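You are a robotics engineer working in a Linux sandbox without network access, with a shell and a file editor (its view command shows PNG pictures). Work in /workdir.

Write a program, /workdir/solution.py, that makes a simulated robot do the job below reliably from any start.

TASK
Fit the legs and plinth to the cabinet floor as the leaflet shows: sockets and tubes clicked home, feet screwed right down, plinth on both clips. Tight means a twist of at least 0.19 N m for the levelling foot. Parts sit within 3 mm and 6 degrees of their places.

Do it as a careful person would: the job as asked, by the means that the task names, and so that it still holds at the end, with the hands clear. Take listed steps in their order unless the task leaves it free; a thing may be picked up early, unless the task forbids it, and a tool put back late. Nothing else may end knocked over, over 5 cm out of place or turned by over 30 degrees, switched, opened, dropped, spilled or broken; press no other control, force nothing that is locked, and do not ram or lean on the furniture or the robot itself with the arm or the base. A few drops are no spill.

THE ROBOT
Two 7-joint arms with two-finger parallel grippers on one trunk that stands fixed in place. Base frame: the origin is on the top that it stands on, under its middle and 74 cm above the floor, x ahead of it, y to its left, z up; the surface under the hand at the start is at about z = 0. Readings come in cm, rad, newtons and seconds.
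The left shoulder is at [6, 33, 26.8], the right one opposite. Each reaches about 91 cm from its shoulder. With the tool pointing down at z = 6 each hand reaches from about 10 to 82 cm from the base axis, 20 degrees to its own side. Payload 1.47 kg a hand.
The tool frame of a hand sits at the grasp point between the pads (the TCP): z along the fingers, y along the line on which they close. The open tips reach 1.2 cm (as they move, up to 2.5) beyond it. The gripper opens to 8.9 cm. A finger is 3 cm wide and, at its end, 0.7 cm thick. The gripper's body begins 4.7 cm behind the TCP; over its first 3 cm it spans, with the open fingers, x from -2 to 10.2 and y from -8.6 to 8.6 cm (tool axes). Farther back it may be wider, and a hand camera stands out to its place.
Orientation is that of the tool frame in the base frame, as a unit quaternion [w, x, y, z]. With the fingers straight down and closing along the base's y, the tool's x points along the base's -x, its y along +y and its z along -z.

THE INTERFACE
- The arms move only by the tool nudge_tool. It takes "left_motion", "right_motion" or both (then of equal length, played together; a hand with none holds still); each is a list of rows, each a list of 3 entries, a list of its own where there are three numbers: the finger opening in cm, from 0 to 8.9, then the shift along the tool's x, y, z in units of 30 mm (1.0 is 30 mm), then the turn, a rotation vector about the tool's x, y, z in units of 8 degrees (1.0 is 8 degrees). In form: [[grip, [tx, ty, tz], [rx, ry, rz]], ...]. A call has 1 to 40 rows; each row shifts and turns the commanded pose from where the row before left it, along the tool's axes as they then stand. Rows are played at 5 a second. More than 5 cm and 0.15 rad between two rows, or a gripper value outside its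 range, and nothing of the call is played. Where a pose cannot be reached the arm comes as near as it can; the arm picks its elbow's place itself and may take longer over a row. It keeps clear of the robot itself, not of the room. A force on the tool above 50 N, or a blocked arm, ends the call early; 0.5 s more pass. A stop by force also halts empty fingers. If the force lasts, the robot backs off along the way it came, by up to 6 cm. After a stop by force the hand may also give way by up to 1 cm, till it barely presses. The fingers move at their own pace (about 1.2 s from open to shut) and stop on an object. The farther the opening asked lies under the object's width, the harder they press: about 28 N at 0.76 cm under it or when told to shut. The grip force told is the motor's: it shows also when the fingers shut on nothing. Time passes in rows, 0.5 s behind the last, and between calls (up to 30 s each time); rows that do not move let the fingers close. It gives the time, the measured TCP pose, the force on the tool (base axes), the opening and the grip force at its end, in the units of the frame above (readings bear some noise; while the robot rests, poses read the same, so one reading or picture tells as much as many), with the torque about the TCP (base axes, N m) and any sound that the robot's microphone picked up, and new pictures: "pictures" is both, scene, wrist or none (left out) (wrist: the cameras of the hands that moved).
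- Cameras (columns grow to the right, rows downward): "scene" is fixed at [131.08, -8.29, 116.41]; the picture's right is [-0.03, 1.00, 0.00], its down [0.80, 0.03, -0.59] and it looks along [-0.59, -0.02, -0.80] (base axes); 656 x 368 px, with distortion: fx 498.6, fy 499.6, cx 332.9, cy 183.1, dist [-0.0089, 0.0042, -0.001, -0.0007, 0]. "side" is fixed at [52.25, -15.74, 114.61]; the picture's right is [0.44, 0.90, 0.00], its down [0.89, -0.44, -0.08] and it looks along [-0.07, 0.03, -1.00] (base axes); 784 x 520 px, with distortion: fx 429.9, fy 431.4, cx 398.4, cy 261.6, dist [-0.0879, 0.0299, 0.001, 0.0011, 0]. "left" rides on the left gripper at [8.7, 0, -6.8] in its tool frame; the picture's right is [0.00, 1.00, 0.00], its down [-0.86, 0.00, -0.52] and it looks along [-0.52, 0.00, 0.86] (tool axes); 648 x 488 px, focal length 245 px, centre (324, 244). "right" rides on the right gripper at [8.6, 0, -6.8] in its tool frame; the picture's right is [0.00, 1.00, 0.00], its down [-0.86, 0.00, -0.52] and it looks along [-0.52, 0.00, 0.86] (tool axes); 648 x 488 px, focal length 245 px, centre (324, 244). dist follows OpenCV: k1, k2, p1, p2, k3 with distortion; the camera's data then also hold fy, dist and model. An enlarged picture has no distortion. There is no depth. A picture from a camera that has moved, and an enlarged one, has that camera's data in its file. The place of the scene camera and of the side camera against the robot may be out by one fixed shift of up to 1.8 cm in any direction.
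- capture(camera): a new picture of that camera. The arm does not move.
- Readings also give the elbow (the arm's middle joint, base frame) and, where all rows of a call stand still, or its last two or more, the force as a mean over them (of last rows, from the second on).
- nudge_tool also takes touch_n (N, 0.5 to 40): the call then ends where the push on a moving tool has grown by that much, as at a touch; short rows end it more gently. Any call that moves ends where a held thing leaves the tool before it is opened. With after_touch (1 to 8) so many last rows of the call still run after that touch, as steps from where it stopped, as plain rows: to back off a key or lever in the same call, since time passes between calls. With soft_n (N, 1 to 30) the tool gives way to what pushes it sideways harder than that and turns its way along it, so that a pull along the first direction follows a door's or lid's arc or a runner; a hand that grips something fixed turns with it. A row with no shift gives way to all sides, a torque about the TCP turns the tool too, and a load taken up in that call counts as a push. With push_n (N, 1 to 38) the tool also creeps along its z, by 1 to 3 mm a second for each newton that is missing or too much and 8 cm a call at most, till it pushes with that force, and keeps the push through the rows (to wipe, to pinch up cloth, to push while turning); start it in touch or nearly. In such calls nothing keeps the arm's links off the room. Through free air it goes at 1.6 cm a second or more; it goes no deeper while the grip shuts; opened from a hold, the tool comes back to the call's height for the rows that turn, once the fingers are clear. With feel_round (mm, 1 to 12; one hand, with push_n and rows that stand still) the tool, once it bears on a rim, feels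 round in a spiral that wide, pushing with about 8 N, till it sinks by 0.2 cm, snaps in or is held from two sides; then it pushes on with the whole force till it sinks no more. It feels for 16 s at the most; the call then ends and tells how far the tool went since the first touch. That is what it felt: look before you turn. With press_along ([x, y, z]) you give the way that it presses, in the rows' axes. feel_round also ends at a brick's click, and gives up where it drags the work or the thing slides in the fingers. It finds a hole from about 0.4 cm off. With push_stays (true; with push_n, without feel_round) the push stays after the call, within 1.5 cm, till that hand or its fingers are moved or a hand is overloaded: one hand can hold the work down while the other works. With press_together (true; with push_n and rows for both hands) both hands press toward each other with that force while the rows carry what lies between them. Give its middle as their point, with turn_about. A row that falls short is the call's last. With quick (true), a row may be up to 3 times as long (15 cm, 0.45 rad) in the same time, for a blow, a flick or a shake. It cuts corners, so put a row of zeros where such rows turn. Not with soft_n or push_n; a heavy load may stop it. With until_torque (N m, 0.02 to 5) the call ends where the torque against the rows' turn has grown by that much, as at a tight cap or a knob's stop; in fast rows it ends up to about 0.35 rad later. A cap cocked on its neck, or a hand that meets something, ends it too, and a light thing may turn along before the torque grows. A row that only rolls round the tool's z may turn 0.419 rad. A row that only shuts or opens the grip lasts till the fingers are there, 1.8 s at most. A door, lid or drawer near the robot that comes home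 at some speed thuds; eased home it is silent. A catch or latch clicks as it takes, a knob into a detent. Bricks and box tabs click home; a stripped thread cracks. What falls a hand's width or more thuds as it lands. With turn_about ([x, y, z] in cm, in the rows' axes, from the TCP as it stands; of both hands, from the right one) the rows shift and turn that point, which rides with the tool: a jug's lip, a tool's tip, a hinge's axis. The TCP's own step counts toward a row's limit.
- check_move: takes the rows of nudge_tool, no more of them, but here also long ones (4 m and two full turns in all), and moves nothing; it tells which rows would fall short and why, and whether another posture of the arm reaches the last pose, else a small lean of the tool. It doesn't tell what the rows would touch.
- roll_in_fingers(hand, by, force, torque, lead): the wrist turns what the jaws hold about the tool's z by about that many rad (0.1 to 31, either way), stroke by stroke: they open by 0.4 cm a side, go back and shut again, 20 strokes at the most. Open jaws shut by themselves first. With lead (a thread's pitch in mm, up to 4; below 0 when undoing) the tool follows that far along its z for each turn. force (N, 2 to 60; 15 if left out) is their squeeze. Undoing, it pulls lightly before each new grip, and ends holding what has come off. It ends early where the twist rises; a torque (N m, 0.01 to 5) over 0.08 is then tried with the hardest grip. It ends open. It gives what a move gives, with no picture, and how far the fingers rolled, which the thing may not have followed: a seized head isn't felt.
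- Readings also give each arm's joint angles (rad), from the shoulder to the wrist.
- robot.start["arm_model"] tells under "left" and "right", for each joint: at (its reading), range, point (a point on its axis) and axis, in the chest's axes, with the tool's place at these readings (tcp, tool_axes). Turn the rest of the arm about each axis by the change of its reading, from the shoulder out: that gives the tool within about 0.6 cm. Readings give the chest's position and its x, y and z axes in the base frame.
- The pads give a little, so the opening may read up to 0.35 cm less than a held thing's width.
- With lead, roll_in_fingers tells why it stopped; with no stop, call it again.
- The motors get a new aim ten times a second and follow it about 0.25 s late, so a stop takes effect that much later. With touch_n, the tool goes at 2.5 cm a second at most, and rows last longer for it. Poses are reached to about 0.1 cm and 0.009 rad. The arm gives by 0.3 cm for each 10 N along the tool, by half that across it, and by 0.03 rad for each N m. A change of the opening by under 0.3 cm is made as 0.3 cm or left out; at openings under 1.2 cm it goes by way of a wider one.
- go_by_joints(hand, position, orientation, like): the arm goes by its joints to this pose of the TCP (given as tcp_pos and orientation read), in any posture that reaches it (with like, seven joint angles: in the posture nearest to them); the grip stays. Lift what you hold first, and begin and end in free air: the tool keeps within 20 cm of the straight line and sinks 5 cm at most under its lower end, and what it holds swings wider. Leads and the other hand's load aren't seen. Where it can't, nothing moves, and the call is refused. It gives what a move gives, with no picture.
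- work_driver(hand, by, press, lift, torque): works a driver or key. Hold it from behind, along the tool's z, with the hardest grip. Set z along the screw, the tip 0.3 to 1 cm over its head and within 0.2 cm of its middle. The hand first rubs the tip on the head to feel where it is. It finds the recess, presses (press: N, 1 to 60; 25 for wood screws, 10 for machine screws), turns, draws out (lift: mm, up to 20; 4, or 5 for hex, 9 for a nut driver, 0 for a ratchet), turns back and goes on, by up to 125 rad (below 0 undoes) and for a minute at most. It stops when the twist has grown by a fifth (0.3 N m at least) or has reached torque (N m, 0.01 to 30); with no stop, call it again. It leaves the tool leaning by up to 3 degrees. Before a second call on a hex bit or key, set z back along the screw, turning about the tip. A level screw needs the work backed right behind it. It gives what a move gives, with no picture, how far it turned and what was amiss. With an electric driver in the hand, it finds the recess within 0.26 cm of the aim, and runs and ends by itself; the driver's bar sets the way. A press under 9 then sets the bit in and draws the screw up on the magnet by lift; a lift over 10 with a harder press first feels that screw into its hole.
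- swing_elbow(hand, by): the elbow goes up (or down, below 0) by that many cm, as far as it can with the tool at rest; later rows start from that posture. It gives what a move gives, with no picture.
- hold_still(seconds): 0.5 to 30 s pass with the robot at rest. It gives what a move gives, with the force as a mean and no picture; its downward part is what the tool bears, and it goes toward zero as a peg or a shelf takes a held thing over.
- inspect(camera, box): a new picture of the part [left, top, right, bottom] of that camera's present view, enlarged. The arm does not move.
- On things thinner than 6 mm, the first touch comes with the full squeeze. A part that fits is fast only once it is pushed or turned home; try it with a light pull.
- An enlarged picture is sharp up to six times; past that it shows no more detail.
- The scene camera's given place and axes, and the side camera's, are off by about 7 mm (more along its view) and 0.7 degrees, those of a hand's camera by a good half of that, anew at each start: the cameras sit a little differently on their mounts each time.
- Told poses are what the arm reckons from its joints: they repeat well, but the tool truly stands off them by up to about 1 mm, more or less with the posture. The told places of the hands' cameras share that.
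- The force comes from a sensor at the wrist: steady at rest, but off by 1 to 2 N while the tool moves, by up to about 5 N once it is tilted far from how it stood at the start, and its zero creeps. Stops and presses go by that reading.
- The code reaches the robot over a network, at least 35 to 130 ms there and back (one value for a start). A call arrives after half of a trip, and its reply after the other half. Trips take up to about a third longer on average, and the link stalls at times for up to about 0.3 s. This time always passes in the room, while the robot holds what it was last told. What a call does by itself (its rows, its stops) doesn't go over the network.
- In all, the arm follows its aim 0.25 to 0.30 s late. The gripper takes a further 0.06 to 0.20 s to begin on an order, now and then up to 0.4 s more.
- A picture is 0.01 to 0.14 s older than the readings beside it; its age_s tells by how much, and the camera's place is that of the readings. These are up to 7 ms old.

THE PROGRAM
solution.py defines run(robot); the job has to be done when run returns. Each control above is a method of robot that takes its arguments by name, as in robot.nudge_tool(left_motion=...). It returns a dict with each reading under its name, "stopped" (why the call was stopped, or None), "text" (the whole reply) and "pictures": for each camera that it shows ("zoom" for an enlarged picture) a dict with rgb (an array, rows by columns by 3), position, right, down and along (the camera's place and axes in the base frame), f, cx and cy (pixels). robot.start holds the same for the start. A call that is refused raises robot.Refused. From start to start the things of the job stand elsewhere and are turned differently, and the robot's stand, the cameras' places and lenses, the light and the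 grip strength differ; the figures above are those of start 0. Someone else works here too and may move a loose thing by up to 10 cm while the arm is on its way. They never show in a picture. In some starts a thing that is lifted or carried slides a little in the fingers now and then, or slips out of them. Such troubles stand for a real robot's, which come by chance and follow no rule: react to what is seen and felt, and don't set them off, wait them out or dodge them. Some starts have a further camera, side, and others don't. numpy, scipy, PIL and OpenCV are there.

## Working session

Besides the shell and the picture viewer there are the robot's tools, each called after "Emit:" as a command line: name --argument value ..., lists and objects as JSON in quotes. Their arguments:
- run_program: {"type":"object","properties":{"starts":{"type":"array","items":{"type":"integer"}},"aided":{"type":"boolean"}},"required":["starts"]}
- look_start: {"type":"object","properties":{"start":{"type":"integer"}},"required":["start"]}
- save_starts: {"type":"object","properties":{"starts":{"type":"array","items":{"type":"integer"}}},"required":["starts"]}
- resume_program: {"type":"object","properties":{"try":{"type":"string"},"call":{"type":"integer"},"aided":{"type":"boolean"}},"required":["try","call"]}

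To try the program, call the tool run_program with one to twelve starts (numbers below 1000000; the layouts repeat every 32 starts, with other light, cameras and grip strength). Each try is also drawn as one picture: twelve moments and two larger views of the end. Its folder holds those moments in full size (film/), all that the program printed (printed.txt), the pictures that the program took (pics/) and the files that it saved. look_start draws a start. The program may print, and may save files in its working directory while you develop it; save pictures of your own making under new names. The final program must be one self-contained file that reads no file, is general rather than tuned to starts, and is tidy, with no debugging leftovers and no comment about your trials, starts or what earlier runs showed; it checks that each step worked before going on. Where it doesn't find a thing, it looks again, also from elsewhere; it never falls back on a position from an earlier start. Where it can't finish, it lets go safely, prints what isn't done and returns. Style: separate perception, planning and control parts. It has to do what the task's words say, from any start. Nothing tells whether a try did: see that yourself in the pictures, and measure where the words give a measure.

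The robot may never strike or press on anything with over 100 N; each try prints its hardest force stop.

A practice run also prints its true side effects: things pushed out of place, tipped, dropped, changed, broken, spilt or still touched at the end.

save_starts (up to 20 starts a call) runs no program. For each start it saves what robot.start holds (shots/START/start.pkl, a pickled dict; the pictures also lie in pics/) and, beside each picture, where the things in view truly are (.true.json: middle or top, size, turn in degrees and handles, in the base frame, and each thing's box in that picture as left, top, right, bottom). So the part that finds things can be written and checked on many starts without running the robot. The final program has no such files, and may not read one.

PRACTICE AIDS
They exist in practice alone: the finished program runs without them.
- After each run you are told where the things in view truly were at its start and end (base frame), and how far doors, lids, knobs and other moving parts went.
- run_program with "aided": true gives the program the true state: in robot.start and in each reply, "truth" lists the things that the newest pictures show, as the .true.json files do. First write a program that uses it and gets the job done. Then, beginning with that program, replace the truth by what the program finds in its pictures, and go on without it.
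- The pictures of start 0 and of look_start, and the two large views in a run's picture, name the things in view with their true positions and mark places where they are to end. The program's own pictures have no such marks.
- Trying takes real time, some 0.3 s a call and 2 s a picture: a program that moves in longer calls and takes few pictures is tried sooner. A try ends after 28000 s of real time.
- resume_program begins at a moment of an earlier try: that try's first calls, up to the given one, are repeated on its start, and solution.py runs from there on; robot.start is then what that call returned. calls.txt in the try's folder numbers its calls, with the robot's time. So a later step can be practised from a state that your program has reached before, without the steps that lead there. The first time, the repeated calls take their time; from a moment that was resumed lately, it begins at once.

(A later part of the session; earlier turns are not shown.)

```bash
cd /workdir && cat src/p4b.py
```

```text
class Fitter:
    """Does the job step by step, and keeps track of where the things are."""

    def __init__(self, robot):
        readings = dict(robot.start)
        DBG.prepare(robot, readings)  #DBG
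        self.arms = {hand: Arm(robot, hand, readings) for hand in HANDS}
        self.things = [Thing(shape, pose()) for shape in (MAST, BEHIND, UNSEEN)]
        self.things += [Thing(COLUMN, pose(arm.kinematics.shoulder * (1, 1, 0))) for arm in self.arms.values()]
        self.panels = {}        # the panel's pose as each arm reckons it
        self.missing = [SOCKET, TUBE, FOOT] * 4 + [CLIP] * 2
        self.placed = {}        # (shape, station) -> the thing that was put there
        self.doubted = []       # things that may not be where they were last seen
        self.studied = []       # tubes whose ends have been told apart
        self.active = self.arms["right"]    # the arm that last took something
        self.to_do = [(shape, station) for shape in SEATS for station in range({CLIP: 2, PLINTH: 1}.get(shape, 4))]

    # ---- getting about

    def other(self, arm):
        return next(other for other in self.arms.values() if other is not arm)

    def without(self, *things):
        return [thing for thing in self.things if thing not in things]

    def of(self, *shapes):
        return [thing for thing in self.things if thing.shape in shapes]

    def loose(self, shapes=SEATS):
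        return [thing for thing in self.without(*self.placed.values()) if thing.shape in shapes]

    def space(self, arm, *ignored):
        """The arm's room once the other arm, unless it holds something, is parked."""
        other = self.other(arm)
        body = other.body(other.joints if other.load else other.parked)
        return Space(arm.kinematics, self.without(arm.load, *ignored), body, arm.barred)

    def travel(self, arm, joints):
        other = self.other(arm)
        space = Space(arm.kinematics, self.without(arm.load), other.body(other.joints))
        route = space.route(arm.joints, joints, arm.outline())
        try:
            if route is None:
                raise Refusal(f"the {arm.hand} arm has no clear way")
            for posture in route:
                DBG.maybe_drop(arm, posture)  #DBG
                arm.swing(posture)
        except Refusal:
            arm.barred.append(joints)
            DBG.say(" BARRED", route is None, arm.joints.round(3).tolist(), joints.round(3).tolist(), arm.gap)  #DBG
            raise

    def park(self, arm):
        if not arm.is_at(PARKING[arm.hand], 1.0):
            self.travel(arm, arm.parked)

    def go_to(self, arm, tool):
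        joints, reachable = arm.kinematics.solve(tool[None], spare=0.01)
        if not reachable[0]:
            raise Setback(f"the {arm.hand} arm cannot reach its goal")
        self.travel(arm, joints[0])

    def go_over(self, thing, gap):
        """Bring a hand upright over a thing's axis, its fingertips 1 cm above the top; gives the arm and the pose."""
        top = thing.pose @ pose((2 * thing.shape.centre[2] + tip_reach(gap) + 1.0) * Z)
        tools = top @ turn(Z, rad(np.arange(0, 360, 15))) @ DOWN
        for arm in (self.active, self.other(self.active)):
            if found := nearest_posture(self.space(arm), arm.joints, tools, hand_balls(gap)):
                self.active = arm
                self.park(self.other(arm))
                arm.set_gap(gap)
                self.travel(arm, found[1])
                return arm, tools[found[0]]
        raise Setback(f"there is no room for a hand over the {thing.shape.name}")

    # ---- finding things

    def tour(self, arm, target, count, details=(None,), **placing):
        """Views of a target from several sides: at each, one enlarged round each set of points in `details`."""
        postures = viewpoints(self.space(arm), arm.camera.told, arm.joints, target, count, **placing)
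        views, other = [], self.other(arm)
        if postures and not other.load:
            self.park(other)
        for joints in postures:
            with suppress(Refusal):
                self.travel(arm, joints)
                arm.set_gap(FULL_OPEN)
                views += [arm.look(other, points) for points in details]
        return views

    def find_panel(self):
        """A first, rough pose of the panel, which may be out by half a turn."""
        arm, other = self.arms["right"], self.arms["left"]
        for each in (arm, other):
            each.move(raised(each.tool, max(33 - each.tool[2, 3], 0)), step=3.0)
        self.park(other)
        for x, y, z, yaw in ((45, -5, 40, 50), (45, -5, 33, 140), (40, 15, 36, 180), (48, -28, 36, 180)):
            self.go_to(arm, pose([x, y, z]) @ turn(Z, rad(yaw)) @ DOWN @ turn(Y, rad(18)))
            if match := match_holes(arm.look(other)):
                return match[0]
        raise Setback("the cabinet floor was not found")

    def survey(self):
        """Calibrate both cameras on the panel's holes, then find everything on the table."""
        panel, views = self.find_panel(), {}
        for hand, zones in (("right", ((-25, 22, 3), (-33, -3, 5))), ("left", ((32, 3, 4),))):
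            arm, holes = self.arms[hand], apply(panel, HOLES)
            views[hand] = self.tour(arm, holes.mean(axis=0), 4, aside=20, details=(None, holes))
            panel = calibrate(arm.camera, views[hand], heading(panel))
            if not self.panels:
                panel = face_plinth_side(panel, views[hand])
                self.things += [Thing(PANEL, panel), Thing(BEYOND, panel)]
            for x, y, count in zones:
                views[hand] += self.tour(arm, apply(panel, [x, y, PANEL_TOP]), count)
            self.panels[hand] = calibrate(arm.camera, views[hand], heading(panel))
        self.find_fixtures([view for view in views["right"] + views["left"] if view.is_wide])

    def find_fixtures(self, views):
        """Find the leaflet and the plinth, looking from more places until both are seen, then the parts."""
        panel, arm = self.panels["right"], self.arms["right"]
        unseen = self.of(UNSEEN)
        for shape in (LEAFLET, PLINTH):
            for x, y in ((-20, 30), (-38, 0), (5, 30), (None, None)):
                found = Survey(views, panel, *BENCH).find([shape], self.without(*unseen))
                if found or x is None:
                    break
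                views += self.tour(arm, apply(panel, [x, y, 0]), 3, span=46.0)
            if not found:
                raise Setback(f"the {shape.name} was not found")
            self.things += found
        self.things = self.without(*unseen) + [Thing(RACK, raised(found[0].pose, -RACK_FLOOR))]
        self.note_parts(Survey(views, panel, *BENCH))

    def note_parts(self, survey, fallen=False):
        survey.allow_for({*self.of(MAST, COLUMN, LEAFLET, PLINTH), *self.placed.values()})
        for thing in survey.find(self.missing, self.things, fallen):
            self.things.append(thing)
            self.missing.remove(thing.shape)
        DBG.world(self)  #DBG

    def best_placed(self, spot):
        """The arm that can best look round this spot."""
        return min(self.arms.values(), key=lambda arm: abs(np.linalg.norm((spot - arm.kinematics.shoulder)[:2]) - 38))

    def search(self, middle, radius=18.0):
        """Look round a place, and find anew all the small loose parts that are there."""
        arm = self.best_placed(middle)
        views = self.tour(arm, middle * (1, 1, 0) + 3 * Z, 5, span=30.0)
        if len(views) < 4:
            views += self.tour(self.other(arm), middle * (1, 1, 0), 4)
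        for thing in self.loose(SMALL):
            if np.abs(thing.centre - middle)[:2].max() < radius:
                self.forget(thing)
        reach = np.full(2, radius + 8)
        DBG.search(self, views, middle)  #DBG
        self.note_parts(Survey(views, pose(middle * (1, 1, 0)), -reach, reach), fallen=True)

    def forget(self, thing):
        self.things.remove(thing)
        self.missing.append(thing.shape)

    def find_again(self, thing):
        if thing.shape is PLINTH:
            return self.find_plinth(thing)
        self.forget(thing)
        self.search(thing.centre)

    def find_plinth(self, plinth):
        """Find where the plinth stands; until then, the arms keep clear of its last place."""
        views, others = [], self.without(plinth, *self.of(RACK, CLIP))
        for middle in (plinth.top, self.of(RACK)[0].centre, self.of(PANEL)[0].centre):
            views += self.tour(self.arms["right"], middle, 4, span=40.0)
            if found := Survey(views, self.panels["right"], *BENCH).find([PLINTH], others, fallen=True):
                plinth.pose = found[0].pose
                return
        raise DeadEnd("the plinth was not found standing anywhere")

    def search_widely(self, shape):
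        """Unless a loose part of this shape is known, search the whole table for one, twice if need be."""
        zones = (-30, -3), (28, -3), (0, 0), (-25, 20), (25, 20), (-48, 5), (0, 25), (48, -3), (-20, 42)
        for shift, zone in itertools.product(((0, 0), (4, -7)), zones):
            if not self.loose([shape]):
                self.search(apply(self.panels["right"], [*np.add(zone, shift), 0]))
        if not self.loose([shape]):
            raise DeadEnd(f"no loose {shape.name} was found on the table")

    def study_tubes(self):
        """Look closely at the loose tubes to learn which end of each is the tapered one."""
        while tubes := [tube for tube in self.loose([TUBE]) if tube not in self.studied]:
            tubes = [tube for tube in tubes if np.linalg.norm(tube.centre - tubes[0].centre) < 24]
            middle, outlines = np.mean([tube.centre for tube in tubes], axis=0), [tube.corners for tube in tubes]
            views = self.tour(self.best_placed(middle), middle, 3, span=28.0, details=outlines)
            for n, tube in enumerate(tubes):
                ways, shares = tell_ends(tube, views[n::len(tubes)], self.without(tube))
                DBG.say(" ends", tube.centre.round(), shares.round(2).tolist())  #DBG
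                if len(shares) < 2 or shares.mean(axis=0).max() < 0.55:
                    self.doubted = [tube]
                    raise Setback("a tube is not where it was")
                standing = lean(tube.pose) < 0.5
                tube.pose = ways[np.argmax(shares.sum(axis=0) + (0.2 * standing, 0))]
                self.studied.append(tube)

    # ---- moving parts

    def place_of(self, shape, station, hand, height):
        if shape is PLINTH:
            a, b = (apply(self.placed[CLIP, n].pose, PIN_OUT * Y) for n in range(2))
            between = pose([*(a + b)[:2] / 2, height]) @ turn(Z, np.arctan2(a[1] - b[1], a[0] - b[0]))
            return between @ pose(EYE_OUT * Y)
        return self.panels[hand] @ pose([*STATIONS[station], height])

    def spaces(self, thing):
        """Each arm's room for handling this thing, the arm that is already at work first."""
        return {arm.hand: self.space(arm, thing) for arm in (self.active, self.other(self.active))}

    def seize(self, thing, transfer):
        """Look at the thing from just above it, then close the fingers on it."""
        arm = self.active = self.arms[transfer.hand]
        DBG.say("take", thing.shape.name, thing.centre.round(1), transfer.hand, transfer.dbg, np.degrees([tilt(thing.pose @ transfer.grasp), tilt(transfer.target @ transfer.grasp)]).round())  #DBG
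        self.park(self.other(arm))
        arm.set_gap(transfer.opening)
        away = BACK_OFF + 4 * (thing.shape is PLINTH)
        self.go_to(arm, backed_off(thing.pose @ transfer.grasp, away))
        view = arm.look(self.other(arm))
        seen, share = fit_resting(thing, [view], self.without(thing), 0.6)
        DBG.fit("pre", view, thing, seen, share, self.without(thing))  #DBG
        self.doubted = [near for near in self.loose() if np.linalg.norm(near.centre - thing.centre) < 22
                        and has_gone(near, view, self.without(near))]
        if self.doubted or share < 0.4:
            self.doubted = self.doubted or [thing]
            raise Setback(f"a {self.doubted[0].shape.name} is not where it was")
        thing.pose, tool = seen.pose, seen.pose @ transfer.grasp
        if room_to_take(self.space(arm, thing), tool[None], transfer.width)[1][0] < 0.03:
            raise Setback(f"the {thing.shape.name} has to be taken another way")
        self.doubted = [thing]
        try:
            arm.move(backed_off(tool, away - 0.5))
            if arm.move(tool, step=0.5, touch=6) and distance(arm.tool, tool) > 0.25:
                raise Setback(f"the fingers met something on their way to the {thing.shape.name}")
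            arm.grasp(thing, inverse(transfer.grasp), transfer.width)
        except Setback:
            arm.set_gap(transfer.opening)
            arm.move(backed_off(tool, away))
            arm.barred.append(arm.joints)
            raise
        return arm

    def take(self, thing, transfer):
        """Pick a thing up, and bring it away from the table's edge."""
        arm = self.seize(thing, transfer)
        if thing.shape is PLINTH:
            self.carry_low(arm, transfer.target)
            return arm
        arm.move(backed_off(arm.tool), step=1.2)
        goal = raised(transfer.target, BACK_OFF) @ transfer.grasp
        for joints in way_inland(self.space(arm), self.panels[arm.hand], arm.joints, goal, arm.outline()):
            with suppress(Refusal):
                self.travel(arm, joints)
        return arm

    def carry_low(self, arm, target):
        """Carry the plinth to beside its target, slowly and so low that it cannot fall out of the fingers' reach."""
        def level(T):
            return pose([*T[:2, 3], seat.rest + seat.stroke]) @ turn(Z, heading(T)) @ inverse(arm.held)

        def lift():
            arm.move(level(arm.load.pose), step=0.6)
            self.watch(arm)
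            arm.move(level(arm.load.pose), step=0.6)

        seat = SEATS[PLINTH]
        lift()
        for stop in plinth_lane(self.place_of(PLINTH, 0, arm.hand, seat.rest), arm.load.pose, target):
            for tries_left in range(3, -1, -1):
                if not arm.move(level(stop), step=1.0, touch=5):
                    break
                DBG.say(" carry stopped", arm.load.centre.round(1), arm.readings[arm.hand + "_contact_force"])  #DBG
                if not tries_left:
                    raise Setback("the plinth meets something on its way")
                lift()
            DBG.say(" carried", arm.joints[2], self.space(arm).room_at(arm.joints[None], arm.outline()))  #DBG
            with suppress(Refusal):
                self.go_to(arm, arm.tool)       # brings the elbow back up
        lift()

    def note_hold(self, arm, views, frame=pose()):
        """Note how the load sits in the fingers; `frame` leads from the arm's reckoning to that of the views."""
        part, others = Thing(arm.load.shape, frame @ arm.load.pose), self.without(arm.load)
        seen, share = fit_held(part, frame @ arm.tool, views, others, arm.knocked)
< truncated lines 292-380 >
...without(part), part.centre)
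        for gap, rest, spot in itertools.product((0, 0.7, 1.5, 3), part.shape.rests, spots):    # fingertips may stand out
            targets = resting_poses(part.shape, rest, spot + gap * Z).reshape(-1, 4, 4)
            if plan_put(self.space(arm), arm.joints, arm.held, arm.width, targets, BACK_OFF) is not None:
                return self.set_down(arm, targets)
        raise Setback(f"there is no place to set the {part.shape.name} down")

    def stage(self, thing, serves):
        """Move a thing into the open, to a pose that `serves`; tells whether there was a way."""
        spots = free_spots(self.panels["right"], self.without(thing), thing.centre)
        if transfer := plan_staging(self.spaces(thing), thing, spots, serves):
            self.set_down(self.take(thing, transfer), look_alikes(thing.shape, transfer.target))
            self.doubted = []
            if thing.shape.tips and lean(transfer.target) > 0.1:
                self.find_again(thing)
        return transfer is not None

    def shove(self, thing):
        """Push a thing that the fingers cannot get round into the open; tells whether there was a way."""
        for hand, space in self.spaces(thing).items():
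            if stroke := plan_shove(space, self.panels[hand], thing):
                arm = self.active = self.arms[hand]
                DBG.say("shove", thing.shape.name, thing.centre.round(1), (stroke[1] - stroke[0])[:2, 3].round(1))  #DBG
                self.park(self.other(arm))
                arm.set_gap(0)
                self.go_to(arm, raised(stroke[0], BACK_OFF))
                self.doubted = [thing]
                if not arm.move(stroke[0], step=0.5, touch=5):
                    arm.move(stroke[1], step=0.3, touch=6)
                arm.move(raised(arm.tool, BACK_OFF))
                self.find_again(thing)
                return True
        return False

    def make_way(self, parts, targets, stroke):
        """Set one of the parts down where it can be taken to a target or, failing that, what is in their way."""
        def at_once(there):
            return plan_transfer(self.spaces(part), there, targets, stroke)

        def in_two_moves(there):
            floor = there.corners[:, 2].min()
            return plan_staging(self.spaces(part), there, [np.r_[there.centre[:2], floor]], at_once)

        def out_of_the_way(there):
            return lean(there.pose) < lean(thing.pose) + 0.1 and distance(there.pose, thing.pose) > 8

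        def nearness(thing):
            return min(np.linalg.norm(thing.centre - part.centre) for part in parts)

        for serves, part in itertools.product((at_once, in_two_moves), parts):
            if part.shape in SMALL and self.stage(part, serves):
                return
        for thing in sorted(self.loose(SMALL), key=nearness):
            if nearness(thing) < 14 and self.stage(thing, out_of_the_way):
                return
        if any(part.shape in SMALL and self.shove(part) for part in parts):
            return
        for arm in self.arms.values():
            arm.barred.clear()
        self.doubted = parts[:1]
        raise Setback(f"no {parts[0].shape.name} can be taken where it lies")

    def clear_place(self, fitted):
        """Move loose parts away from where this one is to be."""
        for thing in self.loose(SMALL):
            if thing in self.things and overlap(thing, fitted) > -1.0:
                if not self.stage(thing, lambda there: overlap(there, fitted) < -1.5):
                    self.shove(thing)

    def choose(self, shape, station):
        """A loose part for this station and the transfer that brings it there; parts are restaged if need be."""
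        seat = SEATS[shape]
        targets = look_alikes(shape, self.place_of(shape, station, "right", seat.rest))
        self.clear_place(Thing(shape, targets[0]))
        for _ in range(4):
            self.search_widely(shape)
            if shape is TUBE:
                self.study_tubes()
            plans = [(thing, transfer) for thing in self.loose([shape])
                     if (transfer := plan_transfer(self.spaces(thing), thing, targets, seat.stroke))]
            if plans:
                return max(plans, key=lambda plan: plan[1].merit + 0.03 * (plan[1].hand == self.active.hand))
            self.make_way(self.loose([shape]), targets, seat.stroke)
        raise Setback(f"no way was found to bring a {shape.name} to its place")

    def bring(self, shape, station):
        """Fetch a part and put it loosely into its place."""
        seat = SEATS[shape]
        thing, transfer = self.choose(shape, station)
        arm = self.take(thing, transfer)
        arm.clicks = 0
        for (kind, number), fitted in self.placed.items():
            fitted.pose[:2, 3] = self.place_of(kind, number, arm.hand, 0)[:2, 3]
        place = self.place_of(shape, station, arm.hand, seat.rest)
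        mate = {SOCKET: Thing(HOLE_GROUP, raised(place, PANEL_TOP - seat.rest)), PLINTH: None,
                TUBE: self.placed.get((SOCKET, station))}.get(shape, self.placed.get((TUBE, station)))
        self.insert(arm, look_alikes(shape, place, 5), seat, mate)
        self.placed[shape, station], self.doubted = thing, []
        self.let_go(arm)
        thing.pose = place

    # ---- fastening

    def reject(self, thing, complaint):
        """A part does not sit as it should: count it as loose again, and as one to be looked for."""
        step = next(step for step, part in self.placed.items() if part is thing)
        del self.placed[step]
        if step not in self.to_do:
            self.to_do.insert(0, step)
        self.doubted = [thing]
        raise Setback(f"the {thing.shape.name} {complaint}")

    def click_home(self, thing):
        """Press on a socket's or tube's rim with the fingertips until it snaps in."""
        wall = thing.shape.pieces[0]
        arm, tool = self.go_over(thing, round(wall.half[0] + wall.bore - 0.8, 1))
        arm.clicks = 0
        on_rim = arm.move(raised(tool, -1.6), step=0.3, touch=4) and arm.is_at(raised(tool, -1.0), 0.6)
        z0 = arm.tool[2, 3]  #DBG
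        for force in (25, 31, 38):
            if on_rim and not arm.clicks:
                arm.push(force, soft_n=2)
                DBG.say(" press", force, arm.clicks, round(z0 - tool[2, 3], 2), round(arm.tool[2, 3] - tool[2, 3], 2))  #DBG
        if on_rim and not arm.clicks:
            arm.move(raised(arm.tool, -0.25), step=0.04, touch=6)
        arm.move(raised(tool, 2.0))
        if not arm.clicks:
            self.reject(thing, "did not click")

    def screw_down(self, foot):
        """Run the foot down its thread in long strokes, then tighten it."""
        width, seat = 2 * FOOT.pieces[0].half[0], SEATS[FOOT]
        arm, tool = self.go_over(foot, width + 1.0)
        arm.move(raised(tool, -2.4), step=0.5, touch=6)
        to_turn = 2 * np.pi * ((foot.pose[2, 3] - seat.home) / THREAD_PITCH - 0.45)
        while to_turn > 0.1:
            way = arm.kinematics.signs[6]
            arm.set_gap(width + 1.0)
            arm.roll(-2.7 - way * arm.joints[6])
            arm.settle(pose([*tool[:2, 3], arm.tool[2, 3]]) @ turn(Z, heading(arm.tool) + np.pi) @ DOWN)
            arm.set_gap(width - 1.0)
            stopped = arm.roll(min(to_turn, 5.4), push_n=4, until_torque=0.2)["stopped"]
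            DBG.say(" stroke", (arm.tool - tool)[:3, 3].round(2), arm.joints[6], arm.readings[arm.hand + "_torque"], arm.readings[arm.hand + "_contact_force"], stopped)  #DBG
            to_turn = 0 if stopped else to_turn - 5.4
        foot.pose[2, 3] = seat.home
        arm.set_gap(width + 1.0)
        arm.roll(-1.5 - arm.kinematics.signs[6] * arm.joints[6])
        reply = arm.call("roll_in_fingers", hand=arm.hand, by=25, force=20, torque=TIGHT, lead=10 * THREAD_PITCH)
        DBG.say(" roll", (arm.tool - tool)[:3, 3].round(2), reply["stopped"], reply["text"][-45:])  #DBG
        arm.asked_gap = float(width + 1.2)
        arm.move(raised(arm.tool, 5.0))
        if "torque asked" not in (reply["stopped"] or ""):
            raise Setback("the foot did not come tight")

    def measure(self, thing):
        """Look closely at a part in its seat and note just where it sits; tells whether it was seen there."""
        for arm in (self.arms["right"], self.arms["left"]):
            views = self.tour(arm, thing.top, 3, details=[thing.corners], span=27.0)
            seen, share = fit_seated(thing, views, self.without(thing))
            for view in views: DBG.fit("meas", view, thing, seen, share, self.without(thing), self.panels[arm.hand], view is not views[0])  #DBG
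            if share > 0.45 and distance(seen.pose, thing.pose) < 0.5:
                thing.pose = seen.pose
                return True
        return False

    def aim_clip(self, station):
        """Turn a clip by its pin until that points straight at the plinth's side."""
        def askew():
            return rotation_between(clip.pose, goal)[2]

        clip, goal = self.placed[CLIP, station], self.place_of(CLIP, station, "right", SEATS[CLIP].home)
        for allowed in rad([2.5, 2.5, 4.5]):
            if not self.measure(clip):
                self.reject(clip, "is not on its tube")
            if abs(askew()) < allowed:
                return
            if transfer := plan_transfer(self.spaces(clip), clip, goal[None], BACK_OFF, BY_THE_PIN):
                with suppress(Refusal):
                    self.seize(clip, transfer).settle(clip.pose @ turn(Z, askew()) @ transfer.grasp)
                    self.let_go(self.active)
                    clip.pose = goal.copy()
        raise Setback("a clip's pin does not point at the plinth's side")

    def ready_clips(self):
        """Aim both clips for the plinth; a plinth that has missed them goes back to its rack first."""
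        rack = raised(self.of(RACK)[0].pose, RACK_FLOOR)
        for plinth in self.loose([PLINTH]):
            if distance(plinth.pose, self.place_of(PLINTH, 0, "right", PANEL_TOP)) < 8:
                if transfer := plan_transfer(self.spaces(plinth), plinth, rack[None], BACK_OFF):
                    self.put_aside(self.seize(plinth, transfer))
                    self.find_plinth(plinth)
        for station in range(2):
            self.aim_clip(station)

    def check_seated(self, thing):
        """Look whether a part stands where it was fastened."""
        view = self.active.look(self.other(self.active), thing.corners)
        seen, share = fit_resting(thing, [view], self.without(thing), 0.6)
        DBG.fit("seat", view, thing, seen, share, self.without(thing))  #DBG
        if not (share > 0.5 and distance(seen.pose, thing.pose) < 0.4 or self.measure(thing)):
            self.reject(thing, "is not in its place")

    def check_plinth(self, plinth):
        """Look whether both pins stand in the plinth's eyes."""
        clips = [self.placed[CLIP, n] for n in range(2)]
        if not self.measure(plinth):
            self.reject(plinth, "is not in its place")
        for clip in clips:
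            self.measure(clip)
        pins = np.array([apply(clip.pose, PIN_OUT * Y) for clip in clips])
        eyes = apply(plinth.pose, grid(STATIONS[:2, 0], [-EYE_OUT], [0]))
        DBG.say(" pin-eye", (pins - eyes).round(2).tolist())  #DBG
        if np.linalg.norm((pins - eyes)[:, :2], axis=1).max() > 0.8:
            self.reject(plinth, "is not on both pins")

    def fit(self, shape, station):
        """One step of the leaflet: bring a part, fasten it and check it."""
        if (shape, station) not in self.placed:
            if shape is PLINTH:
                self.ready_clips()
            self.bring(shape, station)
        thing = self.placed[shape, station]
        if shape in (SOCKET, TUBE) and not self.active.clicks:
            self.click_home(thing)
        elif shape is FOOT:
            self.screw_down(thing)
        thing.pose[2, 3] = SEATS[shape].home
        if shape is CLIP:
            self.aim_clip(station)
        elif shape is PLINTH:
            self.check_plinth(thing)
        else:
            self.check_seated(thing)

    # ---- the whole job

    def look_in_seat(self, shape, station):
        """A part that is found nowhere else may have fallen into its place."""
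        seat = SEATS[shape]
        thing = Thing(shape, self.place_of(shape, station, self.active.hand, seat.rest if shape is FOOT else seat.home))
        if self.measure(thing):
            self.things.append(thing)
            self.missing.remove(shape)
            self.placed[shape, station] = thing

    def recover(self, shape, station):
        """After a setback: put down what is held, and look again for what may have moved."""
        if self.active.load in self.placed.values():
            self.let_go(self.active)
        elif self.active.load:
            self.put_aside(self.active)
        while self.doubted:
            thing = self.doubted.pop()
            if thing in self.loose():
                self.find_again(thing)
        if shape in self.missing and (shape, station) not in self.placed:
            self.look_in_seat(shape, station)

    def next_step(self):
        """The next step in the leaflet's order; stations far from the parts come first."""
        shape = self.to_do[0][0]
        parts = [thing.pose for thing in self.loose([shape])]
        return max((step for step in self.to_do if step[0] is shape),
                   key=lambda step: sum(distance(self.place_of(*step, "right", 0), part) for part in parts))

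    def work(self):
        DBG.resume(self)  #DBG
        self.survey()
        while self.to_do:
            DBG.checkpoint(self)  #DBG
            step = self.next_step()
            for attempts_left in range(7, -1, -1):
                try:
                    self.recover(*step)
                    self.fit(*step)
                    break
                except Setback as setback:
                    if not attempts_left or isinstance(setback, DeadEnd):
                        raise
                    print(f"Trying again: {setback}.")
            self.to_do.remove(step)

    def withdraw(self):
        """Set down gently whatever is still held, and take both hands away from the work."""
        for arm in (self.active, self.other(self.active)):
            with suppress(Setback):
                if arm.load:
                    arm.move(raised(arm.tool, -arm.tool[2, 3]), step=0.5, touch=4)
            with suppress(Setback):
                if arm.load:
                    self.let_go(arm)
            with suppress(Setback):
                self.park(arm)


def run(robot):
    fitter = Fitter(robot)
    try:
        fitter.work()
    except Setback as setback:
        print(f"Giving up: {setback}.")
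        print("Not done:", ", ".join(f"{shape.name} {station + 1}" for shape, station in fitter.to_do))
    finally:
        DBG.end(fitter)  #DBG
        fitter.withdraw()
```

```bash
cd /workdir && sed -n 288,382p src/p4b.py
```

```text
    def note_hold(self, arm, views, frame=pose()):
        """Note how the load sits in the fingers; `frame` leads from the arm's reckoning to that of the views."""
        part, others = Thing(arm.load.shape, frame @ arm.load.pose), self.without(arm.load)
        seen, share = fit_held(part, frame @ arm.tool, views, others, arm.knocked)
        for view in views: DBG.fit("held", view, part, seen, share, others, arm.tool, view is not views[0])  #DBG
        if share > 0.35:
            arm.load.pose = inverse(frame) @ seen.pose
            arm.held = inverse(arm.tool) @ arm.load.pose

    def watch(self, arm):
        """See with the other arm's camera how the plinth sits in the fingers; the legs tie the two arms together."""
        other = self.other(arm)
        legs = Thing(LEGS, self.panels[other.hand])
        shown = np.vstack([arm.load.corners, legs.corners])
        if views := self.tour(other, arm.load.centre, 2, details=[shown], span=46.0, slants=(40, 48, 56)):
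            seen, share = fit_edges(legs, views, [arm.load], freedoms_of(LEGS, (X, Y, Z)), 0.4)
            DBG.fit("legs", views[0], legs, seen, share, [arm.load], arm.tool)  #DBG
            self.note_hold(arm, views, (seen if share > 0.4 else legs).pose @ inverse(self.panels[arm.hand]))
        self.park(other)

    def sight(self, arm, mate):
        """See how the part sits in the fingers; gives by how much its mate is off from where it was expected."""
        if arm.load.shape is PLINTH:
            self.watch(arm)
            return np.zeros(3)
        view = arm.look(self.other(arm), np.vstack([thing.corners for thing in (arm.load, mate) if thing]))
        self.note_hold(arm, [view])
        if mate:
            others = self.without(mate, *self.of(PANEL))
            seen, share = fit_edges(mate, [view], others, freedoms_of(mate.shape, (X, Y)), 0.25)
            DBG.fit("mate", view, mate, seen, share, others, arm.tool)  #DBG
            if share > 0.62:
                return seen.centre - mate.centre
        return np.zeros(3)

    def hover(self, arm, targets, height, mate=None):
        """Bring the held part over one of the target poses; gives the tool pose that would put it there."""
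        for _ in range(4):
            target = plan_put(self.space(arm), arm.joints, arm.held, arm.width, targets, height)
            if target is None:
                break
            with suppress(Refusal):
                self.go_to(arm, raised(target, height) @ inverse(arm.held))
                tool = pose(self.sight(arm, mate)) @ nearest_alike(arm.load, target) @ inverse(arm.held)
                if arm.is_at(raised(tool, height), 0.7):
                    return tool
        raise Setback(f"the {arm.load.shape.name} cannot be brought to its place as it is held")

    def insert(self, arm, targets, seat, mate):
        """Lower the held part into its seat; the targets are its poses where it comes to rest."""
        def height():
            return arm.load.pose[2, 3]

        entered = seat.rest + min(0.5 * (seat.mouth - seat.rest), 0.5)
        for _ in range(3):
            tool = self.hover(arm, targets, seat.stroke, mate)
            arm.settle(raised(tool, seat.mouth + 0.5 - seat.rest))
            touched = arm.move(raised(tool, max(seat.mouth - 1.0 - seat.rest, -0.1)), step=0.15, touch=4)
            DBG.say(" enter", round(height(), 2), touched)  #DBG
            if height() > max(seat.mouth - 0.7, entered):
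                arm.push(8, feel_round=4)
                tool = raised(arm.tool, seat.rest - height())
            if entered < height() < seat.mouth - 0.3:
                arm.move(tool, step=0.4, touch=10)
            DBG.say(" in", round(height(), 2), arm.readings[arm.hand + "_contact_force"])  #DBG
            if height() < entered:
                return
            arm.knocked = True
            arm.move(raised(arm.tool, seat.rest + seat.stroke - height()), step=1.0)
        raise Setback(f"the {arm.load.shape.name} does not go into its place")

    def let_go(self, arm):
        """Open the fingers and lift them clear of the part, and of the leg that it is on."""
        top = max(thing.top[2] for thing in self.of(*SEATS)
                  if np.linalg.norm((thing.pose - arm.load.pose)[:2, 3]) < 1.0)
        arm.release()
        lowest = carry(arm.tool, hand_balls(arm.gap))[:, 2].min()
        arm.move(backed_off(arm.tool, np.clip(top + 1.5 - lowest, 2.0, 11.0)))

    def set_down(self, arm, targets):
        tool = self.hover(arm, targets, BACK_OFF)
        arm.move(raised(tool, 0.6), step=0.5, touch=4)
        arm.move(raised(tool, -0.1), step=0.15, touch=3)
        self.let_go(arm)

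    def put_aside(self, arm):
        """Set down what the arm holds: the plinth in its rack, a small part wherever there is room."""
        part = arm.load
        if part.shape is PLINTH:
            rack = raised(self.of(RACK)[0].pose, RACK_FLOOR)
            self.carry_low(arm, rack)
            return self.set_down(arm, rack[None])
        spots = free_spots(self.panels["right"], self.without(part), part.centre)
        for gap, rest, spot in itertools.product((0, 0.7, 1.5, 3), part.shape.rests, spots):    # fingertips may stand out
            targets = resting_poses(part.shape, rest, spot + gap * Z).reshape(-1, 4, 4)
```

```bash
cd /workdir && cat src/p4a.py src/dbg.py
```

```text
# ======================================================================================
# Control
# ======================================================================================

STILL = [0.0, 0.0, 0.0]
PARKING = {"left": pose([28, 52, 36]) @ turn(Z, rad(220)) @ DOWN, "right": pose([38, -42, 38]) @ turn(Z, rad(165)) @ DOWN}


class Arm:
    """One arm with its gripper and camera. `readings` is shared with the other arm."""

    def __init__(self, robot, hand, readings):
        self.robot, self.hand, self.readings = robot, hand, readings
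        self.kinematics = Kinematics(readings["arm_model"][hand], np.array(readings["chest position"]))
        self.parked = self.kinematics.solve(PARKING[hand][None])[0][0]
        self.first_view = View(readings["pictures"][hand], None, self.gap, None)
        self.camera = Camera(inverse(self.tool) @ self.first_view.told)
        self.asked_gap, self.clicks = FULL_OPEN, 0
        self.knocked = False    # whether the load has met something since it was taken
        self.barred = []        # postures that the arm could not get to
        self.load, self.held, self.width = None, None, 0.0     # the thing held, its pose in the tool frame, its width

    @property
    def tool(self):
        quaternion = np.roll(self.readings[f"{self.hand}_orientation"], -1)
        return pose(self.readings[f"{self.hand}_tcp_pos"], Rotation.from_quat(quaternion).as_matrix())

    @property
    def joints(self):
        return np.array(self.readings[f"{self.hand}_joint angles"])

    @property
    def gap(self):
        return round(float(np.clip(self.readings[f"{self.hand}_finger_gap"], 0, FULL_OPEN)), 1)

    def outline(self):
        """The balls round the hand and what it holds, in the tool frame."""
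        load = [as_balls(apply(self.held, self.load.shape.skin))] if self.load else []
        return np.vstack(load + [hand_balls(self.gap)])

    def body(self, joints):
        """The balls round the whole arm in a posture."""
        hand = np.vstack([(0, -4, 0, 3), (0, 4, 0, 3), knuckle_balls(FULL_OPEN), PALM_BALLS[-10:]])
        return np.vstack([*self.kinematics.balls(joints), carry(self.kinematics.frames(joints)[-1], hand)])

    def call(self, control, **arguments):
        try:
            reply = getattr(self.robot, control)(**arguments)
        except self.robot.Refused as refusal:
            DBG.say('   > REFUSED', control, refusal)  #DBG
            raise Refusal(f"the robot refused {control}: {refusal}") from refusal
        self.readings.update(reply)
        self.clicks += reply["text"].count("snap")
        DBG.call(self, control, arguments, reply)  #DBG
        if self.load:
            self.load.pose = self.tool @ self.held
            if self.gap < self.width - 0.55:
                name, self.load = self.load.shape.name, None
                raise Setback(f"the {name} has left the fingers")
        return reply

    def play(self, rows, **options):
        return self.call("nudge_tool", **{f"{self.hand}_motion": rows}, **options)

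    def is_at(self, goal, within):
        return distance(self.tool, goal) < within and np.linalg.norm(rotation_between(self.tool, goal)) < within / 5

    def rows_to(self, goal, step):
        """Rows of at most `step` cm that lead straight to a tool pose."""
        shift, spin = apply(inverse(self.tool), goal[:3, 3]), rotation_between(self.tool, goal)
        count = min(int(max(np.linalg.norm(shift) / step, np.linalg.norm(spin) / 0.1)) + 1, 40)
        return [[self.asked_gap, (Rotation.from_rotvec(-spin * n / count).apply(shift) / count / 3).tolist(),
                 (np.degrees(spin) / count / 8).tolist()] for n in range(count)]

    def move(self, goal, step=2.0, touch=None):
        """Go straight to a tool pose. With `touch`, stop at that force and tell whether it was met."""
        for _ in range(3):
            stopped = self.play(self.rows_to(goal, step), **({"touch_n": touch} if touch else {}))["stopped"]
            if "left the tool" in (stopped or ""):      # the fingers still hold it, or only came off a rim
                self.wait(0.5)
                stopped = None
            if stopped and touch:
                return True
            if self.is_at(goal, 0.6):
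                return False
            if stopped:
                raise Setback(f"the {self.hand} hand fell short of its goal ({stopped})")
        raise Refusal(f"the {self.hand} hand cannot get to its goal")

    def settle(self, goal):
        """Go straight to a tool pose, and correct what the arm falls short of it."""
        for _ in range(3):
            if not self.is_at(goal, 0.04):
                self.move(goal)

    def swing(self, joints, splits=5):
        """Go to a posture by the joints. A swing that the robot refuses is made in halves, a short one straight."""
        goal = self.kinematics.frames(joints)[-1]
        try:
            reply = self.call("go_by_joints", hand=self.hand, position=goal[:3, 3].tolist(), like=joints.tolist(),
                              orientation=np.roll(Rotation.from_matrix(goal[:3, :3]).as_quat(), 1).tolist())
        except Refusal:
            if np.abs(joints - self.joints).max() < 0.25:
                return self.move(goal)
            if not splits:
                raise
            self.swing((self.joints + joints) / 2, splits - 1)
            return self.swing(joints, splits - 1)
        if not self.is_at(goal, 1.0):
            self.wait(1.0)
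            if not (splits and "left the tool" in (reply["stopped"] or "")):
                raise Setback(f"the {self.hand} arm stopped on its way ({reply['stopped']})")
            self.swing(joints, splits - 1)

    def wait(self, seconds):
        self.call("hold_still", seconds=seconds)

    def set_gap(self, gap):
        gap = float(min(gap, FULL_OPEN))
        if abs(gap - self.asked_gap) > 0.05:
            detour = [gap + (0.7 if gap < 5 else -0.7)] if abs(gap - self.asked_gap) < 0.35 else []
            self.asked_gap = gap
            self.play([[opening, STILL, STILL] for opening in detour + [gap]])

    def grasp(self, thing, held, width):
        self.set_gap(max(width - 1.0, 0) if width > 2.5 else 0)
        if not -0.5 < self.gap - width < 0.25:
            raise Setback(f"the fingers shut to {self.gap} cm on the {thing.shape.name}")
        self.load, self.held, self.width, self.knocked = thing, held, width, False

    def release(self):
        self.load = None
        self.set_gap(self.width + 0.8)

    def push(self, force, **options):
        """Push straight down with this force; gives the robot's report."""
        down = (-self.tool[2, :3]).tolist()
        return self.play([[self.asked_gap, STILL, STILL]] * 12, push_n=force, press_along=down, **options)["text"]

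    def roll(self, angle, **options):
        count = int(abs(angle) / 0.4) + 1
        return self.play([[self.asked_gap, STILL, [0.0, 0.0, float(np.degrees(angle)) / count / 8]]] * count, **options)

    def look(self, other, points=None):
        """A view from the hand's camera, enlarged round the points if some are given."""
        if points is None:
            picture = self.call("capture", camera=self.hand)["pictures"][self.hand]
        else:
            lens, local = self.first_view, apply(inverse(self.tool @ self.camera.told @ self.camera.error), points)
            pixels = local[:, :2] / np.maximum(local[:, 2:], 1) * lens.focal + lens.middle
            box = np.r_[np.clip(pixels.min(axis=0) - 25, 0, lens.size - 60), np.clip(pixels.max(axis=0) + 25, 60, lens.size)]
            picture = self.call("inspect", camera=self.hand, box=box.astype(int).tolist())["pictures"]["zoom"]
        arms = np.vstack([other.body(other.joints), self.kinematics.balls(self.joints)[0]])
        return DBG.view(View(picture, self.camera, self.gap, arms), self, picture)  #DBG
        return View(picture, self.camera, self.gap, arms)


import pickle, os, sys, time, builtins
class Debug:
    def __init__(s): s.n=0; s.views=[]; s.fits=[]; s.t=0; s.truth=None; s.f=None; s.notes=[]; s.tiles=[]
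    def say(s,*a):
        if s.f is None: s.f=open('dbg.txt','w')
        builtins.print('%d t%.0f'%(s.n,s.t),*a,file=s.f,flush=True)
    def call(s,arm,control,k,r):
        s.n+=1; s.t=r.get('t',s.t)
        if s.t>2100 and not hasattr(s,'late'): s.late=1; raise DeadEnd('DEBUG time limit')
        if r.get('truth'): s.truth=r['truth']
        if control in('capture','inspect'): return
        ex=[l for l in r['text'].split('\n') if not l.startswith(('left_','right_','left j','right j','t:','chest','stopped','stops so far'))]
        if ex or (r['stopped'] and not('touch_n' in k and 'as much as was asked' in r['stopped'])): s.say('   >',control,(r['stopped'] or '').split('; the commanded')[0].split('hand): ')[-1][:200],' | '.join(ex)[:300])
        if control=='go_by_joints' and np.abs(arm.joints-k['like']).max()>.35: s.say('   > DEV',np.round(k['like'],2),arm.joints)
    def view(s,v,arm,P):
        v.index=len(s.views); s.views.append(dict(P={k:x for k,x in P.items() if k!='rgb'},jpg=cv2.imencode('.jpg',P['rgb'],[cv2.IMWRITE_JPEG_QUALITY,97,cv2.IMWRITE_JPEG_SAMPLING_FACTOR,cv2.IMWRITE_JPEG_SAMPLING_FACTOR_444])[1],hand=arm.hand,gap=v.gap,arms=v.arms,tool=arm.tool,joints=arm.joints,truth=s.truth,call=s.n)); return v
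    def pack(s,T): return [(t.shape.name,t.pose.copy()) for t in T]
    def near(s,t):
        c=[x for x in s.truth or [] if t.shape.name in x['name'].replace('plinth clip','clip') and 'centre' in x]
        if not c: return ''
        x=min(c,key=lambda x:np.linalg.norm(x['centre']-t.centre)); return 'true%s tilt %s'%((x['centre']-t.centre).round(2),x['tilt'])
    def fit(s,tag,v,a,b,share,others,tool=None,quiet=False):
        R=np.eye(3) if tool is None else tool[:3,:3]
        s.fits.append(dict(tag=tag,view=v.index,a=s.pack([a])[0],b=s.pack([b])[0],share=share,others=s.pack(others)))
        quiet or s.say(' ',tag,'#%d'%(len(s.fits)-1),'%.2f'%share,((b.centre-a.centre)@R).round(2),np.degrees(a.pose[:3,:3]@rotation_between(a.pose,b.pose)@R).round(1),s.near(b))
    def search(s,F,views,middle): s.notes.append(dict(call=s.n,views=[v.index for v in views],middle=middle,things=s.pack(F.things),missing=[m.name for m in F.missing]))
    def world(s,F): s.say('world',len(F.loose()),'missing',[m.name for m in F.missing],'views',len(s.views))
    def state(s,F):
        return dict(things=s.pack(F.things),panels=F.panels,studied=[i for i,t in enumerate(F.things) if t in F.studied],missing=[m.name for m in F.missing],placed={(k[0].name,k[1]):F.things.index(t) for k,t in F.placed.items()},to_do=[(a.name,b) for a,b in F.to_do],cams={h:vars(a.camera) for h,a in F.arms.items()},gaps={h:a.asked_gap for h,a in F.arms.items()})
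    def checkpoint(s,F):
        s.say('CHECKPOINT',F.to_do[0][0].name); s.__dict__.setdefault('cps',{})[s.n]=pickle.loads(pickle.dumps(s.state(F)))
    def prepare(s,robot,r):
        if r['t']>5: r['pictures']={h:robot.capture(camera=h)['pictures'][h] for h in HANDS}
    def resume(s,F):
        if F.arms['left'].readings['t']<5: return
        d,n=open('/workdir/tmp/resume.txt').read().split(); st=pickle.load(open('/workdir/runs/%s/dbg.pkl'%d,'rb'))['cps'][int(n)]; s.n=int(n)+2
        s.restore(F,st); F.survey=lambda:None
    def restore(s,F,st):
        SH={x.name:x for x in globals().values() if isinstance(x,Shape)}
        F.things=[Thing(SH[a],b) for a,b in st['things']]; F.panels=st['panels']; F.studied=[F.things[i] for i in st.get('studied',[])]; F.missing=[SH[m] for m in st['missing']]
        F.placed={(SH[k[0]],k[1]):F.things[i] for k,i in st['placed'].items()}; F.to_do=[(SH[a],b) for a,b in st['to_do']]
        for h,a in F.arms.items(): vars(a.camera).update(st['cams'][h]); a.asked_gap=st['gaps'][h]
    def maybe_drop(s,arm,q):
        p=float(open('/workdir/tmp/drop.txt').read()); rng=np.random.default_rng(int(s.t*1000))
        if not(arm.load and arm.load.shape in SMALL) or np.abs(q-arm.joints).max()<.15 or rng.random()>p: return
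        arm.swing(arm.joints+rng.uniform(.15,.95)*(q-arm.joints)); s.say('SABOTAGE',arm.load.shape.name,arm.load.centre.round(1))
        arm.play([[min(arm.width+2,8.9),STILL,STILL],[min(arm.width+2,8.9),STILL,STILL],[arm.asked_gap,STILL,STILL]])
    def end(s,F):
        import resource; s.say('END',resource.getrusage(0).ru_maxrss//1000,'MB'); pickle.dump(dict(views=s.views,fits=s.fits,notes=s.notes,cps=s.__dict__.get('cps',{}),end=s.state(F)),open('dbg.pkl','wb'))
DBG=Debug()
def print(*a):
    DBG.say(*a)
    if not str(a[0]).startswith(('cal','   found')): builtins.print(*a)
```

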